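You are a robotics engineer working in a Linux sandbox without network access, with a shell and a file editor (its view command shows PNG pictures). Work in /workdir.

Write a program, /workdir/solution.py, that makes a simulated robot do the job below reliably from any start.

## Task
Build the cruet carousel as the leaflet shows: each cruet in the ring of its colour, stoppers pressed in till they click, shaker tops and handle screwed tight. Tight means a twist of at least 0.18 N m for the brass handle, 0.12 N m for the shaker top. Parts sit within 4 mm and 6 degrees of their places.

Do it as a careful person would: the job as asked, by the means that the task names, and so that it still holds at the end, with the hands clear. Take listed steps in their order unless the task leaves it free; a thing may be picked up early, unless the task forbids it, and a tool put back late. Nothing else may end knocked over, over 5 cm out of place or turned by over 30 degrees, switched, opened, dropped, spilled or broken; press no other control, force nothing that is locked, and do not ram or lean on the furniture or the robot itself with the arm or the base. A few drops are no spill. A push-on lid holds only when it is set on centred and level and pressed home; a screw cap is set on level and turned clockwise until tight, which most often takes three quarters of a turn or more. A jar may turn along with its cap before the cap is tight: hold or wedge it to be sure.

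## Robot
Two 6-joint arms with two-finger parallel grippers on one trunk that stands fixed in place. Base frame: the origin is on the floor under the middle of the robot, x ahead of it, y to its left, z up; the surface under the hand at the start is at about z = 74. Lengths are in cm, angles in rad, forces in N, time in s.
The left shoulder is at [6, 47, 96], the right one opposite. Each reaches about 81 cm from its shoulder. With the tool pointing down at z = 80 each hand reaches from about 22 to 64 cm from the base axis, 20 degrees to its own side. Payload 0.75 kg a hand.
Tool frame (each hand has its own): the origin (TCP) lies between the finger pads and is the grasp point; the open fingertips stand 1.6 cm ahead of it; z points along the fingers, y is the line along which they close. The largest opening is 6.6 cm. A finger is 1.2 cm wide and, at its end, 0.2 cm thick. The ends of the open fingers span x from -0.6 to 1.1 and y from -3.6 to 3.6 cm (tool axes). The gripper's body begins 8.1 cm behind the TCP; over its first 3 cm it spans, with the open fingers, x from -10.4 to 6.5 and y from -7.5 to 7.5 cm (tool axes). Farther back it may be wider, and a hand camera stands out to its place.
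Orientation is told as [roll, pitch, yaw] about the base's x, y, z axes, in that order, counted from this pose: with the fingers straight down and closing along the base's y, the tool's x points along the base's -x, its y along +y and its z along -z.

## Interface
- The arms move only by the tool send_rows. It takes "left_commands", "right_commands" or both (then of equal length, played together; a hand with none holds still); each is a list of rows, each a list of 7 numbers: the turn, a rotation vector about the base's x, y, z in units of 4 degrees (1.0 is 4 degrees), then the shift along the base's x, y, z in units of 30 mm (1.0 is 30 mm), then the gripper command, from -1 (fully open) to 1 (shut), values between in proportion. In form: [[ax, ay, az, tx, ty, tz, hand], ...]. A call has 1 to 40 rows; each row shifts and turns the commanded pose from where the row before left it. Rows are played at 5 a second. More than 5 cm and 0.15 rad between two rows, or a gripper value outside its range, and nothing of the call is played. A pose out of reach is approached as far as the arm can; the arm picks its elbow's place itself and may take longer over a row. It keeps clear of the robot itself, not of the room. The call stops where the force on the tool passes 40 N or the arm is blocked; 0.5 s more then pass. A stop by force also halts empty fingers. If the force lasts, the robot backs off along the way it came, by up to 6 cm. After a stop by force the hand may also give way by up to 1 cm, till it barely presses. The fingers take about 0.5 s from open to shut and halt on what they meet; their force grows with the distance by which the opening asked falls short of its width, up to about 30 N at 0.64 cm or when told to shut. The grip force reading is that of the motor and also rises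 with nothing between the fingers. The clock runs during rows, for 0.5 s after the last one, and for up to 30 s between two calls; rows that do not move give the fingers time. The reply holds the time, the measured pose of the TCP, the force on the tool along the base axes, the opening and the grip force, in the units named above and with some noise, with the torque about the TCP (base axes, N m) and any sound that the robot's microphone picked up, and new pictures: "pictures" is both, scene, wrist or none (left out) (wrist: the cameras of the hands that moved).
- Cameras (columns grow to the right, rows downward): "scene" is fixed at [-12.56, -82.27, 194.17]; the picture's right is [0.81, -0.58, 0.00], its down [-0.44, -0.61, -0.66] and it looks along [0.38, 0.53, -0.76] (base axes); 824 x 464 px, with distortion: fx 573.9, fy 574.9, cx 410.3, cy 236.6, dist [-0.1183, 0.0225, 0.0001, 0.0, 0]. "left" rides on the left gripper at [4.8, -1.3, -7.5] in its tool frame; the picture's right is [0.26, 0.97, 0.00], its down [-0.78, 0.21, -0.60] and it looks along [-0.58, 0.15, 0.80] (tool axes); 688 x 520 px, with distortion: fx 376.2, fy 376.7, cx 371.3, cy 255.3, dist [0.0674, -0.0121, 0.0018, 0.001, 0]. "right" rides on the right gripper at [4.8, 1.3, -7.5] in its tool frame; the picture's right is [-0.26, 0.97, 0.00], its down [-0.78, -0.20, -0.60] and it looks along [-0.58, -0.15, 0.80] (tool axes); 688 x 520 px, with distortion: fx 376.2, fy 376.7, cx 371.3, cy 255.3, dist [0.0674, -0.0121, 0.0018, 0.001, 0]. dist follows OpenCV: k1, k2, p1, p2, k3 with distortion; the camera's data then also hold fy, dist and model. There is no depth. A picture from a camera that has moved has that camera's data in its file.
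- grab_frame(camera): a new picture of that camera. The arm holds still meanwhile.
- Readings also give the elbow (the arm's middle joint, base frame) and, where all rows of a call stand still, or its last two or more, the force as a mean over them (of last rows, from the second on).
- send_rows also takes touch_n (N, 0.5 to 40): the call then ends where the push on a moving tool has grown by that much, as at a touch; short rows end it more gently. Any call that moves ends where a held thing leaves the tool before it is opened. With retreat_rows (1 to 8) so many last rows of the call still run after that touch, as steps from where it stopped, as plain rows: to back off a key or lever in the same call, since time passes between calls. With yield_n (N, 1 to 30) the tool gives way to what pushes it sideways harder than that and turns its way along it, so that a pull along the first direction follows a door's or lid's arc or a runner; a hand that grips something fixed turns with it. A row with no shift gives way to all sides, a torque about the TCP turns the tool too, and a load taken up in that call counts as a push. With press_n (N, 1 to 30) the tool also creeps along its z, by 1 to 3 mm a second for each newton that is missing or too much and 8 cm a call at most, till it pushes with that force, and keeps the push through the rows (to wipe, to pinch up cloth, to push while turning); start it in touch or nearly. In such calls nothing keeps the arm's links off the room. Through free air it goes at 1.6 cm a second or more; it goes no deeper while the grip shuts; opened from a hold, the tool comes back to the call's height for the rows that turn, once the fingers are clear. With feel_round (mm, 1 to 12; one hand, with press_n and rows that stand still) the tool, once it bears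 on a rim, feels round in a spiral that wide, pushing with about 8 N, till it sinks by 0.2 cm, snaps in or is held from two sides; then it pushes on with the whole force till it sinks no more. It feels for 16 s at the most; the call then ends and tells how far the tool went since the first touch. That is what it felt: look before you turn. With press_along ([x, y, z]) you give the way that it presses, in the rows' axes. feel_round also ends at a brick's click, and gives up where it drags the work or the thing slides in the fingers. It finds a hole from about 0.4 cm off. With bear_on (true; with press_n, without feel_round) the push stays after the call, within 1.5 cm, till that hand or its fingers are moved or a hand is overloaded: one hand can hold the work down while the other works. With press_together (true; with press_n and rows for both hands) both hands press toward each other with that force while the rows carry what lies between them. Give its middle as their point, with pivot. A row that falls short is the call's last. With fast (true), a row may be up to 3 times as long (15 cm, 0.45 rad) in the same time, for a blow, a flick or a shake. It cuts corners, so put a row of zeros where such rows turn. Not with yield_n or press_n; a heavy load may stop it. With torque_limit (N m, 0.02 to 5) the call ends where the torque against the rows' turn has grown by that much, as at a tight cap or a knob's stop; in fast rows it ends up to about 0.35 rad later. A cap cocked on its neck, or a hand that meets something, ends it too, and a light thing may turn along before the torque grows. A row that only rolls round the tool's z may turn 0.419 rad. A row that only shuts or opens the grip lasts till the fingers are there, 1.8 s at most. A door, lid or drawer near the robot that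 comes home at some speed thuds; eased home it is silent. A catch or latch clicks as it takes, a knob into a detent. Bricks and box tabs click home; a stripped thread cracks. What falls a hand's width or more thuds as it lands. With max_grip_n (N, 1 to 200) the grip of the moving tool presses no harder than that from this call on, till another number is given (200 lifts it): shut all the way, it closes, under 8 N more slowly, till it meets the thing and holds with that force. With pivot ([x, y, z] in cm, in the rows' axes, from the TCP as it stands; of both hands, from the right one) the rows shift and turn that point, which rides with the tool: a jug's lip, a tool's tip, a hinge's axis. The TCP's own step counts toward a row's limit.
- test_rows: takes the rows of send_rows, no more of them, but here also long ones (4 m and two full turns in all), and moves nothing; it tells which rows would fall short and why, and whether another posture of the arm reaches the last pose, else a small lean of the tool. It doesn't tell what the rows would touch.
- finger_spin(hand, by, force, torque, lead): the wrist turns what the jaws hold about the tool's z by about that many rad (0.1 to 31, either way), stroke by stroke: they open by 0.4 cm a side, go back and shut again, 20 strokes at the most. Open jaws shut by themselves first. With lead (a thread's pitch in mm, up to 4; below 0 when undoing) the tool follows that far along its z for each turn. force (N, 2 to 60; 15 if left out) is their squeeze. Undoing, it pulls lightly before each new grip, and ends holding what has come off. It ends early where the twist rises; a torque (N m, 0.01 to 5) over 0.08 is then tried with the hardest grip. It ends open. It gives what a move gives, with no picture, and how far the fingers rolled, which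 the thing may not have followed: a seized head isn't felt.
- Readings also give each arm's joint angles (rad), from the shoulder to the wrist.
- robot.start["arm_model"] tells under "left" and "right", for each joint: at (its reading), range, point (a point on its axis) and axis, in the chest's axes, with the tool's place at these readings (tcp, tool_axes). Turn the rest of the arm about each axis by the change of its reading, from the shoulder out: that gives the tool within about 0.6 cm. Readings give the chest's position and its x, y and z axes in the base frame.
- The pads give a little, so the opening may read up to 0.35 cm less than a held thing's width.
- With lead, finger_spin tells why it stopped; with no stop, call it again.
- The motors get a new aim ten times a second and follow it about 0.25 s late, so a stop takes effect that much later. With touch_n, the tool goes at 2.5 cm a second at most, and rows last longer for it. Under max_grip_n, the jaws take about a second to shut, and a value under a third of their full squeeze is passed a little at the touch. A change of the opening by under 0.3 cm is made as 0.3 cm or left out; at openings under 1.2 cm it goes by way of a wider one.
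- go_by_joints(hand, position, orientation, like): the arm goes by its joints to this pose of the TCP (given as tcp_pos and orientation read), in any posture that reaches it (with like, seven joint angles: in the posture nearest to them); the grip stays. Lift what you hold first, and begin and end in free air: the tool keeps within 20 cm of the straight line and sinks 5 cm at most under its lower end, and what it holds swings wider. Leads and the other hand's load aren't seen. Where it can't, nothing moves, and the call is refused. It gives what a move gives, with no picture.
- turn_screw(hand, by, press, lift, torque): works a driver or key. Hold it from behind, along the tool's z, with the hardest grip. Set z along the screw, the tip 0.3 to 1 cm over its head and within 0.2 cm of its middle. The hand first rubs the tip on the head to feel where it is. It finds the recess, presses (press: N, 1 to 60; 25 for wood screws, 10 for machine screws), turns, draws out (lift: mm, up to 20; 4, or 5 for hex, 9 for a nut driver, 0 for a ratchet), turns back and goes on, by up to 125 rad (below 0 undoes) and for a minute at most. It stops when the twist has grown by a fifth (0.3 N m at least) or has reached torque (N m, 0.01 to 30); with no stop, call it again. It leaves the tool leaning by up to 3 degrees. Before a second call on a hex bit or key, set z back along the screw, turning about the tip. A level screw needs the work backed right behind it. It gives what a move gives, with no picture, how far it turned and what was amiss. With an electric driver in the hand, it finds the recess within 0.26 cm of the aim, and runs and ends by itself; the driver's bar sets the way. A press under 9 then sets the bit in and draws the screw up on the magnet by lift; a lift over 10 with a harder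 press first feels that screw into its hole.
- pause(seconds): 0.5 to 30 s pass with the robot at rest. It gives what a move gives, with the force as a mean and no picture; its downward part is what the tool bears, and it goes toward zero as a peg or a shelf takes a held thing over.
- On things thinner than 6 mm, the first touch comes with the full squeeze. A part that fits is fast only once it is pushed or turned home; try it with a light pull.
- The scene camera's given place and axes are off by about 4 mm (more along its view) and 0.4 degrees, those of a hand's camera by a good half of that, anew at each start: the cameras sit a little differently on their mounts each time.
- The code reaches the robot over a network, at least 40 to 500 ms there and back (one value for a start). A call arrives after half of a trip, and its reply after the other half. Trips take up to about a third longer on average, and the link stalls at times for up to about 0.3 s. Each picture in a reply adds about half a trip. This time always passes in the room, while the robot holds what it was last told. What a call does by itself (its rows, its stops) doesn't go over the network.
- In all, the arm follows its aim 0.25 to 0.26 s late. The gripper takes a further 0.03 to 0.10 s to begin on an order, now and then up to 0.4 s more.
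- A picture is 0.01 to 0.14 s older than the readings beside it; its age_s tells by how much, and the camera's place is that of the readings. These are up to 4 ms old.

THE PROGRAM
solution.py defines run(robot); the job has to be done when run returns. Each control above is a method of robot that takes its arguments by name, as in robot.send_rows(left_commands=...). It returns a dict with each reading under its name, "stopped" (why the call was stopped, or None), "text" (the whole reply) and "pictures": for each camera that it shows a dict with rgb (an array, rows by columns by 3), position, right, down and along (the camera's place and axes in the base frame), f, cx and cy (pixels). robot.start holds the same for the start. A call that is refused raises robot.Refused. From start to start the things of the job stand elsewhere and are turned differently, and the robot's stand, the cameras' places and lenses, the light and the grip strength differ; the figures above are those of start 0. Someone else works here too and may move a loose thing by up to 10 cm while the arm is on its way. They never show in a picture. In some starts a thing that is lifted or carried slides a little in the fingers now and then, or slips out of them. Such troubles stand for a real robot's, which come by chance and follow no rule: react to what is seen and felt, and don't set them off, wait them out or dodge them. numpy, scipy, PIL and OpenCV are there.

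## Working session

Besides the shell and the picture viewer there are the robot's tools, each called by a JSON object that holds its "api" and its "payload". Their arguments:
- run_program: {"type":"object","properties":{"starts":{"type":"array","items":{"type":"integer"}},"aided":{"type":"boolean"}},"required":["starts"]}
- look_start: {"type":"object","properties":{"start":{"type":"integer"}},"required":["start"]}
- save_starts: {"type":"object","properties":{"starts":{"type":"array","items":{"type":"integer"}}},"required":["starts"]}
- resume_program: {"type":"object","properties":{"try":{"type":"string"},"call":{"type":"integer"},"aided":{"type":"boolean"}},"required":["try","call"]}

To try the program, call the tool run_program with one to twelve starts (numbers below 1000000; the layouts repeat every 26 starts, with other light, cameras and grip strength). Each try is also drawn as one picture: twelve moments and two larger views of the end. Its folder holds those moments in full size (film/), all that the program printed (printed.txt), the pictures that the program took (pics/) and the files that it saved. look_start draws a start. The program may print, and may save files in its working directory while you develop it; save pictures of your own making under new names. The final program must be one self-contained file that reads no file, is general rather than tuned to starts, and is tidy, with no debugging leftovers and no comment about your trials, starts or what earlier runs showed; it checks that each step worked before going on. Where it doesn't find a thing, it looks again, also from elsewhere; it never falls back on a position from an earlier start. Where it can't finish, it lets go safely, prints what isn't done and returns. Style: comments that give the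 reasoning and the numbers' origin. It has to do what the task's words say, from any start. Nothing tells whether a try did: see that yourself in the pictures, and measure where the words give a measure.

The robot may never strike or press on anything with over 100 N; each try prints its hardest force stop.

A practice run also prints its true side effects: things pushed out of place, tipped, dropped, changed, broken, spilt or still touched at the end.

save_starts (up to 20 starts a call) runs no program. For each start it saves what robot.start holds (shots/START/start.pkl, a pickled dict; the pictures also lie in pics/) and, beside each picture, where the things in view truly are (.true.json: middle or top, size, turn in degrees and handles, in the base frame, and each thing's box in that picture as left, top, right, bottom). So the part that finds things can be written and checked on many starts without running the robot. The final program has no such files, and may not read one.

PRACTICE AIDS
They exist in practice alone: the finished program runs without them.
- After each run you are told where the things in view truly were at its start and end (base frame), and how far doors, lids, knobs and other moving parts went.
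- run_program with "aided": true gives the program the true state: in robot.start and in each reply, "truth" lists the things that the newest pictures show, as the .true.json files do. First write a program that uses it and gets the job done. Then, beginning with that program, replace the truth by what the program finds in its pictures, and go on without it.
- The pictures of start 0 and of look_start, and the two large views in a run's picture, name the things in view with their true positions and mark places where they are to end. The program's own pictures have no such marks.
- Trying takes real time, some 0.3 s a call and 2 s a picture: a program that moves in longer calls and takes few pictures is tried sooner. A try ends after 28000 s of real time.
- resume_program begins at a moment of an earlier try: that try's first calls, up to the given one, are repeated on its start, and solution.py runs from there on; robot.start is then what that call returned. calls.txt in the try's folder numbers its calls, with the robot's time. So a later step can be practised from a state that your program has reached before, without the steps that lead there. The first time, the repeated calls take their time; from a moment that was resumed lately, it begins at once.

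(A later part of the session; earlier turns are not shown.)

```bash
cd /workdir/src; cat z_run.py; cat ../dev/wrap.py
```

```text
# The leaflet's order, after the foot; within a group any order will do.
ORDER = (("cage",), ("ball",), ("platter",), ("collar",), ("handle",), CRUETS, ("lid",), ("stopper",), ("top",))
PATIENCE = 10  # tries without progress, after which the job is given up


class Job(Turner):
    """The leaflet's steps. What is done next follows from what is seen to be done, so trouble only sets it back."""

    def __init__(self, robot):
        super().__init__(robot)
        self.foot_placed = False
        self.checked = True

    def unmounted(self, kind):
        return [thing for thing in self.bench.things if thing.kind == kind and thing not in self.carousel.seats]

    def missing(self, kinds):
        """A kind for each part of these kinds that is neither mounted nor known to lie somewhere."""
        return [kind for kind in kinds for _ in range(self.carousel.lacks(kind) - len(self.unmounted(kind)))]

    def due(self):
        """The kinds of the parts that may be mounted next."""
        groups = ([kind for kind in kinds if self.carousel.lacks(kind)] for kinds in ORDER)
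        return next(filter(None, groups), [])

    def find_parts(self):
        self.scout.take_stock()
        self.carousel.foot, = self.unmounted("foot")
        self.scout.find(self.missing(COUNTS))

    def place_foot(self):
        """Draws the foot to where both arms can work on it, clear of the trays and of what lies about."""
        bench, foot = self.bench, self.carousel.foot
        # The table ends 3.6 cm before the trays, and the arms' plate needs some distance.
        front = max(33.0, min(tray.border(1.0)[0][:, 0].min() for tray in bench.trays) + 5.5)
        places = np.array([(x, y, TABLE) for x in np.arange(front, 64.0, 0.5) for y in np.arange(-20.0, 20.0, 0.5)])
        ways = foot.pose.p + np.linspace(0.3, 1.0, 4)[:, None, None] * (places - foot.pose.p)
        rooms = [tray.outside(ways) - 0.3 for tray in bench.trays]
        rooms += [thing.away(ways) - thing.radius - 1.0 for thing in bench.things if thing is not foot]
        room = np.min(rooms, axis=(0, 1)) - foot.radius

        def cost(points):
            left, right = (arm.distance(points) for arm in bench.arms)
            # The right arm has most to do; and whichever is nearer should reach the handle without a lean.
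            return np.maximum(left, right + 1.0) + 0.3 * np.maximum(np.minimum(left, right), 54.0)

        costs = cost(places) + 0.1 * foot.away(places) + 5.0 * np.maximum(1.5 - room, 0.0)
        if costs.min() < cost(foot.pose.p) - 2.0:
            self.drag(places[costs.argmin()])
            self.checked = False
        self.foot_placed = True

    def best_plan(self, thing, seat):
        return self.bench.plan(thing, frames_at(seat.place(max(seat.lowest, 0.0))), seat.catches[0] + 2.5)

    def fit_one(self):
        """Mounts whichever of the parts that are due is easiest just now, or sets one up for that."""
        carousel, kinds = self.carousel, self.due()
        if self.missing(kinds):  # what else is missing may lie in the way
            self.scout.find(self.missing(COUNTS))
        things = sorted((thing for kind in kinds for thing in self.unmounted(kind)), key=lambda t: -t.away(carousel.foot.pose.p))
        if not things:
            raise Trouble("a %s can't be found" % kinds[0])
        things = [thing for thing in things if thing.away(carousel.foot.pose.p) < 10.0] or things  # it may block a seat
        nearest = {thing.kind: thing for thing in things if thing.upright()}
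        if not nearest:
            return self.set_up(things[-1])
        options = [(self.best_plan(thing, seat), thing, seat) for kind, thing in nearest.items() for seat in carousel.open_seats(kind)]
        plan, thing, seat = max(options, key=lambda option: option[0].merit)
        if carousel.foot.away(seat.place()) > 1.0:
            # Spin the rotor first where that makes the work a good deal easier.
            arm = plan.arm or min(self.bench.arms, key=lambda a: a.distance(thing.middle()))
            angle = carousel.spin_to_face(seat.place(), arm)
            with carousel.spun(angle):
                gain = self.best_plan(thing, seat).merit - max(plan.merit, -10.0)
            if gain > 0.35:
                self.spin(angle, 0.5)
                plan = self.best_plan(thing, seat)
        if not plan.sound():
            return self.set_up(thing)
        self.mount(thing, seat, plan)
        self.checked = self.due() != ["platter"]  # a last look at the balls before it covers them

    def fasten(self):
        thing = next(thing for thing, seat in self.carousel.seats.items() if seat.loose)
        if thing.kind == "stopper":
            self.press(thing)
        else:
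            self.screw(thing)
            self.checked = False

    def shows(self, views):
        """Whether the views show the carousel. A platter that has gone missing may have slid down the spindle."""
        for seat in self.carousel.open_seats("platter") if "platter" in self.missing(self.due()) else ():
            platter = Thing("platter", Pose(seat.place()))
            if self.carousel.takes(views, platter, seat):
                self.bench.things.append(platter)
        return self.carousel.see(views)

    def overview(self):
        """Pictures of the carousel from three sides. If it has been moved, it is searched for."""
        carousel, scout = self.carousel, self.scout
        views = scout.views_around(carousel.foot.pose.p, [(0, 0)] * 3, 30.0)
        if self.shows(views):
            return views
        disc, before = carousel.rotor or carousel.foot, carousel.foot.pose
        for chart in scout.searches(before.p):
            for trial in candidates(chart, disc.kind, Pose(UP * disc.pose.p[2]), scout.free(chart, 5.0, *carousel.parts()), 1):
                carousel.foot.pose = Pose(trial.pose.p, before.R)
                carousel.arrange()
                views = scout.views_around(trial.pose.p, [(0, 0)] * 3, 30.0)
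                if self.shows(views):
                    self.foot_placed = bool(carousel.seats)
                    return views
        carousel.foot.pose = before
        carousel.arrange()
        raise Trouble("the carousel can't be found")

    def review(self):
        """Looks the carousel over, and brings the notes on what is mounted up to date."""
        carousel, views = self.carousel, self.overview()
        if carousel.rotor and carousel.rotor.kind == "platter" and not carousel.rings:
            carousel.read_rings(views)
        self.look_in_seats(views)  # first of all, as what lies there hides a part of its host
        hosts = [seat.host for seat in carousel.seats.values()]
        for thing, seat in list(carousel.seats.items()):
            if seat.turned and not seat.loose:  # a third of a centimetre is more than the pictures err by
                seat.loose = carousel.measure(views, thing, seat) and thing.pose.p[2] > seat.place()[2] + 0.33
            trapped = (thing is carousel.rotor or thing in hosts or seat.turned > math.pi
                       or (thing.kind == "collar" and not carousel.lacks("handle"))
                       or (thing.kind == "stopper" and not seat.loose))
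            if not (trapped or (carousel.measure(views, thing, seat) and seat.holds(thing))):
                del carousel.seats[thing]
                self.scout.miss(thing)
        self.look_in_seats(views)

    def look_in_seats(self, views):
        """A part that has gone missing may lie in its seat, or askew on it."""
        carousel = self.carousel
        for kind in set(self.missing(self.due())):
            for seat in carousel.open_seats(kind):
                thing = Thing(kind, Pose(seat.place()))
                if self.missing([kind]) and carousel.measure(views, thing, seat) and self.scout.looks_right(thing, views):
                    self.bench.things.append(thing)
                    if seat.holds(thing):
                        carousel.add(thing, seat)
        carousel.arrange()

    def free_hand(self, arm):
        """Sets down what a hand holds, or notes what it has lost, and lifts it clear."""
        if arm.held and arm.has_lost():
            arm.held.pose = arm.held_pose()
            self.scout.miss(arm.held)
            arm.held = None
        if arm.held:
            self.put_back(arm)
        elif arm.bend < 0:
            self.withdraw(arm)
        else:
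            self.let_go(arm)

    def upper_first(self):
        """The arms in the order in which they can leave the work."""
        return sorted(self.bench.arms, key=lambda arm: -arm.bend)

    def steps_left(self):
        """What is still to be done, in order, as (words, action)."""
        carousel = self.carousel
        steps = [("find the parts", self.find_parts)] * (carousel.foot is None)
        steps += [("place the foot", self.place_foot)] * (not self.foot_placed)
        steps += [("fasten the " + thing.kind, self.fasten) for thing, seat in carousel.seats.items() if seat.loose]
        steps += [("mount a " + kind, self.fit_one) for kinds in ORDER for kind in kinds for _ in range(carousel.lacks(kind))]
        return steps

    def advance(self):
        """After trouble, or work that may have shifted something, it looks the carousel over; else it does a step."""
        if self.checked:
            return self.steps_left()[0][1]()
        for arm in self.upper_first():
            self.free_hand(arm)
        if self.carousel.foot:
            self.review()
        self.checked = True

    def work(self):
        fewest, idle = math.inf, 0
        while (self.steps_left() or not self.checked) and idle < 2 * PATIENCE:
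            try:
                self.advance()
            except Trouble as trouble:
                print("Looking again, since %s." % trouble)
                self.checked = False
            left = len(self.steps_left())
            fewest, idle = min(fewest, left), 0 if left < fewest else idle + 1

    def clear_hand(self, arm):
        """Leaves a hand empty and away from the work, whatever has happened."""
        try:
            self.free_hand(arm)
        except Trouble:  # then its load is lowered right here, till it rests on something
            pose = arm.pose()
            arm.push(pose.shifted(UP * (TRAY + TIP_Z - pose.p[2])), touch_n=12)
            self.let_go(arm)
        self.bench.park(arm)


def run(robot):
    job = Job(robot)
    job.work()
    for arm in job.upper_first():
        try:
            job.clear_hand(arm)
        except Trouble as trouble:
            print("The %s hand stays where it is, since %s." % (arm.side, trouble))
    left = [words for words, _ in job.steps_left()] + ["check the result"] * (not job.checked)
    print("Not done: %s." % "; ".join(left) if left else "The carousel is built.")


# ---------------------------------------------------------------- development wrapper
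import pickle as _pk, time as _tm, os as _os, glob as _gl, sys as _sy, traceback as _tb, resource as _rs
np.set_printoptions(precision=2, suppress=True, linewidth=220)
class _Late(BaseException): pass
class _D: troubles = 0; until = 1e18; n = 0; link = None; depth = 0; pending = None; f = None; job = None; last = ''
def _log(*a):
    if _D.f is None: _D.f = open('log.txt', 'w')
    print('%4d %6.1f %s' % (_D.n, _D.link.reply['t'] if _D.link else 0, ' ' * _D.depth) + ' '.join(str(x) for x in a), file=_D.f, flush=True)
def _sh(x):
    if isinstance(x, Arm): return x.side[0].upper()
    if isinstance(x, Thing): return '%s%s' % (x.kind, x.pose.p) + ('' if x.pose.tilt() < .03 else '/%.0fdeg' % math.degrees(x.pose.tilt()))
    if isinstance(x, Pose): return '%s/%.2f' % (x.p, math.acos(np.clip(-x.R[2, 2], -1, 1)))
    if isinstance(x, Seat): return 'seat%s' % x.place()
    if isinstance(x, Plan): return 'plan(%.2f %s %s)' % (x.merit, x.arm and x.arm.side[0], x.grip and '%.2f' % math.acos(np.clip(-x.grip.R[2, 2], -1, 1)))
    if isinstance(x, Stroke): return 'stroke(%.2f %s %s %.2f %s)' % (x.merit, x.arm and x.arm.side[0], x.thing and x.thing.kind, x.angle, x.start and _sh(x.start))
    if isinstance(x, (float, np.floating)): return '%.2f' % x
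    if isinstance(x, np.ndarray): return str(x) if x.ndim == 1 else '.'
    if isinstance(x, (list, tuple)): return '[%s]' % ' '.join(map(_sh, x)) if len(x) < 4 else '[%d]' % len(x)
    if isinstance(x, (View, Chart)): return 'v'
    return str(x)
def _trace(cls, names, after=None):
    for name in names.split():
        if not hasattr(cls, name): continue
        def make(fn, name):
            def wrapped(self, *a, **k):
                _log('>' + name, *map(_sh, ((self,) if isinstance(self, Arm) else ()) + a)); _D.depth += 1; c = _tm.process_time()
                try: r = fn(self, *a, **k)
                finally: _D.depth -= 1
                c = _tm.process_time() - c
                if r is not None or c > 5: _log('<' + name, _sh(r), 'cpu %.0f' % c if c > 2 else '')
                return r
            return wrapped
        setattr(cls, name, make(getattr(cls, name), name))
def _after(cls, names, fn):
    for name in names.split():
        def make(old, name):
            def wrapped(self, *a, **k):
                r = old(self, *a, **k); s = fn(self, r, *a, **k)
                if s: _log('.' + name, s)
                return r
            return wrapped
        if hasattr(cls, name): setattr(cls, name, make(getattr(cls, name), name))
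def _miss(arm, goal):
    pt = arm.hold.p if arm.held else np.zeros(3)
    return '%s miss %s F %s' % (_sh(arm), np.round(10 * (arm.pose().apply(pt) - goal.apply(pt)), 1), np.array(arm.reading('wrist_force')))
_after(Arm, 'approach push', lambda s, r, g, *a, **k: _miss(s, g) + ' z %.2f' % g.p[2])
_after(Arm, 'bear', lambda s, r, p, f, **k: _miss(s, p[-1]) + ' n %d f %.0f w %.2f tw %.3f' % (len(p), np.linalg.norm(f), s.opening, np.dot(s.reading('ft_torque'), s.read_pose().R[:, 2]) / s.read_pose().R[2, 2]))
_after(Arm, 'shut', lambda s, r, *a: 'w %.2f grip %.1f' % (s.opening, s.reading('finger_force')))
_after(Hands, 'look', lambda s, r, arm, *a: '%s hold %s tilt %.1f w %.2f' % (r, arm.hold.p, math.degrees(arm.held_pose().tilt()), arm.opening))
_after(Carousel, 'measure', lambda s, r, v, t, seat: '%s %s off %s tilt %.1f' % (t.kind, r, np.round(10 * (t.pose.p - seat.place()), 1), math.degrees(t.pose.tilt())))
_after(Scout, 'take_stock', lambda s, r: ' '.join(_sh(t) for t in s.bench.things))
_after(Bench, 'watch', lambda s, r, *a: s.observer and _sh(s.observer) + _sh(s.observer.pose()) or 'none')
_after(Carousel, 'read_rings', lambda s, r, *a: str(s.rings))
_trace(Scout, 'take_stock spot miss')
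_after(Wrench, 'turn', lambda s, r, *a: 'turned %.2f surplus %.2f loose %s' % (s.seat.turned, s.surplus, s.seat.loose))
_trace(Bench, 'park'); _trace(Arm, 'bend_over')
_after(Arm, 'bend_over', lambda s, r, g: _miss(s, g) + ' q %s' % s.joints())
_trace(Hands, 'pick let_go insert mount put_down put_back set_up')
_trace(Turner, 'hover_over drag spin_stroke spin screw_stroke screw press present hold_shaker withdraw')
_trace(Job, 'review overview free_hand')
_close0 = Hands.close_on
def _close(self, arm, *a):
    try: return _close0(self, arm, *a)
    finally:
        if arm.bend < 0: arm.look(); _log('HOLD', _miss(arm, a[1]), 'q', arm.joints())
Hands.close_on = _close
_look0, _fit0, _call0 = Arm.look, fit, Link.call
def _look(self):
    v = _look0(self); v.n, v.side = _D.n, self.side
    with open('views.pkl', 'ab') as f:
        _pk.dump(dict(n=v.n, side=v.side, q=v.q, tool=(v.read_tool.p, v.read_tool.R), opening=v.opening, read=(v.read.p, v.read.R), focal=v.focal, centre=v.centre, dist=v.dist), f)
    return v
Arm.look = _look
def fit(loose, views, others=(), *a, **k):
    before = [g[0].pose.p.copy() for g, _ in loose]
    r = _fit0(loose, views, others, *a, **k)
    if len(views) <= 4:
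        _log('  fit', ' '.join('%s %.2f' % (t.kind[:4], x) for t, x in r.items()), *[np.round(10 * (g[0].pose.p - b), 1) for (g, _), b in zip(loose, before)])
        _D.pending = dict(views=[(v.n, v.side, [(p.p, p.R) for p, _ in v.other_hands]) for v in views], arms={x.side: (x.chain.errors.copy(), x.chain.white) for x in _D.job.bench.arms},
                          things=[(t.kind, t.pose.p.copy(), t.pose.R.copy(), t in r) for t in dict.fromkeys([*r, *others])])
    return r
def _call(self, name, **k):
    _D.link = self
    if _D.pending:
        with open('fits.pkl', 'ab') as f: _pk.dump(_D.pending, f)
        _D.pending = None
    if _tm.time() > _D.until: _D.until += 1e9; raise _Late()
    _D.n += 1
    r = _call0(self, name, **k)
    odd = [l for l in r['text'].splitlines() if l.startswith('heard')] + ([r['stopped']] if r['stopped'] else [])
    if odd: _log('!!', *odd)
    with open('calls.pkl', 'ab') as f: _pk.dump((_D.n, name, k, {a: b for a, b in r.items() if a != 'pictures'}), f)
    return r
Link.call = _call
def print(*a, _p=print, **k):
    if 'file' not in k: _log('PRINT', *a); a = ('[%d]' % _D.n,) + a
    _p(*a, **k)
class _P(_pk.Pickler):
    def persistent_id(self, o):
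        if isinstance(o, type) and globals().get(o.__name__) is o: return ('class', o.__name__)
        if o is _D.link.robot: return ('robot', 0)
        for k, v in KINDS.items():
            if o is v: return ('kind', k)
class _U(_pk.Unpickler):
    def persistent_load(self, i):
        return globals()[i[1]] if i[0] == 'class' else _D.robot if i[0] == 'robot' else KINDS[i[1]]
_run0 = run
def run(robot):
    _D.robot = robot
    first = 0
    if robot.start['t'] > 0:
        key = np.r_[robot.start['left_tcp_pos'], robot.start['right_tcp_pos'], robot.start['t'] / 10]
        def far(f): return np.linalg.norm(np.array(_os.path.basename(f)[:-4].split('_')[3:], float) - key)
        f = min(sorted(_gl.glob('/workdir/runs/*/st/s_*.pkl'), reverse=True), key=far)
        first, _D.n, job = _U(open(f, 'rb')).load(); job.bench.link.reply.update(robot.start)
        print('resumed', f[14:34], 'gap %.2f' % far(f))
    else:
        job = Job(robot)
    _D.job, _D.link = job, job.bench.link
    _os.makedirs('st', exist_ok=True)
    cfg = eval(open('/workdir/dev/cfg').read()); start = int(_os.getcwd().split('start')[-1])
    _D.until = _tm.time() + 60 * cfg.get('minutes', 70); _D.k = first; mode = cfg.get(start, '')
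    global ORDER
    if cfg.get('short'): ORDER = (('cage',), ('platter',), ('salt', 'pepper'), ('top',))
    if mode == 'over': Wrench.PROOF = 2.5
    advance = Job.advance
    def stepped(self):
        R = _D.link.reply; R.pop('pictures', None)
        key = np.r_[R['left_tcp_pos'], R['right_tcp_pos'], R['t'] / 10]
        with open('st/s_%d_%d_%s.pkl' % (_D.k, _D.n, '_'.join('%.2f' % x for x in key)), 'wb') as f: _P(f).dump((_D.k, _D.n, job))
        what = self.steps_left()[0][0] if self.checked else 'check'
        _log('== STEP', _D.k, what, 'cpu %.0f' % _tm.process_time(), 'MB', _rs.getrusage(0).ru_maxrss // 1024, 'min %.1f' % ((_tm.time() - t0) / 60)); _D.k += 1
        if what == cfg.get('stop') or _D.troubles > cfg.get('troubles', 7): raise _Late()
        try:
            if not (mode and _experiment(self, mode, what)): advance(self)
        except Trouble: _D.troubles += 1; raise
        except Exception:
            _D.troubles += 3
            _log(_tb.format_exc()); raise Trouble('CRASH ' + _tb.format_exc()[-300:])
    Job.advance = stepped; t0 = _tm.time(); Job.__new__ = lambda *a: job; Job.__init__ = lambda *a: None
    try:
        _run0(robot)
    except _Late: print('wrapper stop')
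    _log('== END cpu %.0f' % _tm.process_time(), 'MB', _rs.getrusage(0).ru_maxrss // 1024, 'min %.1f' % ((_tm.time() - t0) / 60))
def _lay(job, thing, flip):
    for yaws in (np.arange(12) * math.pi / 6,):
        spots = job.free_spots(thing, job.bench.arms)
        if flip: frames = [f for s in spots for f in frames_at(s + UP * thing.height, -UP)]
        else: frames = [f for s in spots[:2] for y in yaws for p in [resting(thing.kind, rests(thing.kind)[1], s, y)] for f in frames_at(p.p, p.R[:, 2])]
        plan = job.bench.plan(thing, frames, 3.0); _log('lay', _sh(plan))
        if plan.sound():
            job.pick(thing, plan); job.put_down(plan.arm, plan.put, (plan.put @ plan.grip).R); return True
def _experiment(job, mode, what):
    if mode == 'presslid' and what == 'mount a stopper' and not hasattr(job, 'did'):
        job.did = 1; lid = [t for t in job.carousel.seats if t.kind == 'lid'][0]
        try: job.press(lid); print('LID CLICKED')
        except Trouble as e: print('LID:', e)
        return True
    if mode.startswith('topple') and what == 'place the foot':
        for word in mode.split()[1:]:
            kind = word.rstrip('!'); _log('== TOPPLE', word)
            for stage in range(7):
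                try:
                    for arm in job.bench.arms:
                        if stage: job.free_hand(arm)
                    job.scout.find(job.missing([kind]))
                    thing = min(job.unmounted(kind), key=lambda t: t.pose.R[2, 2])
                    if stage == 0:
                        if thing.upright(): _lay(job, thing, False)
                        if word[-1] == '!': _lay(job, thing, True)
                        job.scout.miss(thing)
                    elif thing.upright(): print('UP', word, stage); break
                    else: job.set_up(thing)
                except (Trouble, ValueError) as e: print('topple', word, stage, repr(e))
        raise _Late()
```

```bash
cd /workdir/src; awk 'length>120 {print FILENAME":"FNR": "length}' *.py | wc -l; awk 'length>120 {print FILENAME":"FNR":"$0}' *.py; cat ../dev/ed.py; cat ../dev/dev.sh ../dev/build.sh; nproc; free -g
```

```text
38
a_kin.py:128:        """Joint angles for a tool pose, with the elbow up and the wrist bent down (1) or up (-1); None if out of reach."""
d_shape.py:111:        return np.concatenate([shape.surface(int(40 + 6 * self.radius ** 2))[0]] + [out * r + UP * z for r, z in shape.section])
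d_shape.py:308:        points, normals = (np.concatenate(part) for part in zip(*[thing.outline(view, others, 8.0) for thing in things]))
d_shape.py:311:            across, along = (np.sum((np.sqrt(view.sample(pixels + d) + 15) - np.sqrt(view.sample(pixels - d) + 15)) ** 2, axis=-1)
f_find.py:62:        weight = view.clear_at(pixels) * np.clip(2.5 * (rise[..., 2] / far - 0.35), 0, 1) * np.clip((50 - far) / 20, 0, 1)
f_find.py:68:        fine = [cv2.warpAffine(a[part].astype(np.float32), np.diag([8.0, 8.0, 1.0])[:2], size) for a in (pixels, weight)]
f_find.py:70:                cv2.remap(view.smooth, fine[0], None, cv2.INTER_LINEAR).astype(np.float32), fine[1] * view.clear_at(fine[0]))
f_find.py:114:                spots = cv2.morphologyEx((colours / view.chain.white).min(axis=2).astype(np.float32), cv2.MORPH_TOPHAT, disc)
g_arm.py:86:        return Pose(self.reading("tcp_pos"), Rotation.from_euler("xyz", self.reading("orientation")).as_matrix() @ TOOL_DOWN)
g_arm.py:118:            pose = pose.moved(np.r_[0, 0, 0, 0.015 * np.cross(out, UP)]) if pose.R[:, 2] @ out < 0.5 else pose.shifted(-0.3 * out)
g_arm.py:122:        """The joint readings at which the hand truly has this pose, with the wrist bent as now or as given; None if it can't."""
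g_arm.py:157:            point = centre + turn(UP * swing * share) @ ((1 - share) * (a - centre) + share * turn(-UP * swing) @ (b - centre))
g_arm.py:212:        """Goes to a pose with the wrist bent the other way. Rows can't steer it through its dead point, so it goes by joints."""
h_plan.py:38:    depth = min(TIP_Z, (width / 2 - 0.2 - 0.6 * abs(cosine)) / sine, (below - 0.2 - 0.6 * sine) / max(abs(cosine), 0.01))
i_work.py:26:        self.fixtures = np.r_[self.fixtures, np.c_[points[:, :2], np.full(len(points), radius), np.zeros(len(points)) + top]]
i_work.py:37:        """How far the hand is from the posts: with what it holds, or empty at any opening, as that may change on the way."""
i_work.py:69:            if all(self.clearance(arm, pose, posts) > min(2.0, 0.9 + 0.3 * min(np.linalg.norm(pose.p - end.p) for end in ends))
i_work.py:84:        """Takes a hand back to its own side, out of the other's way and high above the tray, and bends its wrist as given."""
i_work.py:115:            hidden = [thing.blocks(ring, eye) for thing in self.things if thing is not worker.held and 2.5 < thing.away(point) < 20]
i_work.py:119:            merit = (0.5 * angle - np.any(hidden, axis=0).mean() - 0.03 * distance - 0.15 * abs(swing) + min(0.0, apart - 5.0)
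j_scout.py:114:            grounds.append((disc.pose.p[2] + DECKS[disc.kind], self.free(chart, radius, *discs) & (disc.away(points) < disc.radius)))
j_scout.py:131:                reaches = (4, 2, 2) if thing.upright() else (8, 5, 3, 2, 2)  # a lying one's yaw is known to 8 degrees only
k_carousel.py:152:        return fit([(parts, (0.2, 0.2, 0.05, 0.01, 0.01, 0.02))], views, things, (4, 3, 2), True)[self.rotor or self.foot]
k_carousel.py:179:            trials.append((fit([([thing], (0.1, 0.1, 0.1, 0.06, 0.06, 0))], views, things, (5, 3, 2, 2))[thing], thing.pose))
l_hands.py:51:            if arm.pose().p[2] > pose.p[2] and all(arm.lower(pose, pace=1.5, touch_n=20) or arm.pose().p[2] > pose.p[2] + 1.0
l_hands.py:76:            self.close_on(arm, thing.kind, frame @ plan.grip, 20 if thing.kind == "ball" else 30)  # a ball can squirt out
l_hands.py:166:        """The roomiest places on the trays for a part, preferring those near it and in easy reach of one of the arms."""
l_hands.py:202:        frames = [resting(thing.kind, rest, spot, k * math.pi / 12) for spot in self.free_spots(thing, [arm]) for k in range(24)]
l_hands.py:229:            others = [t for t in others if t.away(thing.middle()) < t.radius + 10.0]  # as far as the hand's body reaches
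m_turn.py:14:        return [swung(self.start, self.centre, a) for a in np.linspace(0, self.angle, round(abs(self.angle) / STEP) + 1)]
m_turn.py:90:        """Takes a hand to above the first of the poses at a mounted part; returns how far a new look shifts the part."""
m_turn.py:163:        for lean, arm in itertools.product((0.0, 0.1, 0.2, 0.3, 0.45, 0.6), [a for a in bench.arms if a is not bench.holder]):
m_turn.py:180:        """The best way for a level hand to hold the shaker under a top, with the other in reach of that: (merit, arm, pose)."""
z_run.py:63:        things = sorted((thing for kind in kinds for thing in self.unmounted(kind)), key=lambda t: -t.away(carousel.foot.pose.p))
z_run.py:70:        options = [(self.best_plan(thing, seat), thing, seat) for kind, thing in nearest.items() for seat in carousel.open_seats(kind)]
z_run.py:110:            for trial in candidates(chart, disc.kind, Pose(UP * disc.pose.p[2]), scout.free(chart, 5.0, *carousel.parts()), 1):
z_run.py:145:                if self.missing([kind]) and carousel.measure(views, thing, seat) and self.scout.looks_right(thing, views):
z_run.py:174:        steps += [("mount a " + kind, self.fit_one) for kinds in ORDER for kind in kinds for _ in range(carousel.lacks(kind))]
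def sub(f,a,b,cnt=1):
    f='/workdir/src/'+f if '/' not in f else f
    s=open(f).read(); assert s.count(a)>=1,(f,a); assert cnt!=1 or s.count(a)==1,(f,a,s.count(a)); open(f,'w').write(s.replace(a,b))
def cut(f,a,b,new):
    f='/workdir/src/'+f if '/' not in f else f
    s=open(f).read(); assert s.count(a)==1,(f,a,s.count(a)); i=s.index(a); j=s.index(b,i) if b else len(s); open(f,'w').write(s[:i]+new+s[j:])
#!/bin/bash
# dev.sh "{'minutes':60, 'stop':'mount a lid', START:'mode'}": builds solution.py with the development wrapper
cd /workdir; cat src/[a-z]_*.py > dev/lib.py; cat dev/lib.py dev/wrap.py > solution.py; echo "${1:-dict()}" > dev/cfg; python -m py_compile solution.py
#!/bin/bash
cd /workdir; cat src/[a-y]_*.py > dev/lib.py; cat dev/lib.py ${1:-src/z_run.py} > solution.py
2
               total        used        free      shared  buff/cache   available
Mem:               3           0           3           0           0           3
Swap:              0           0           0
```

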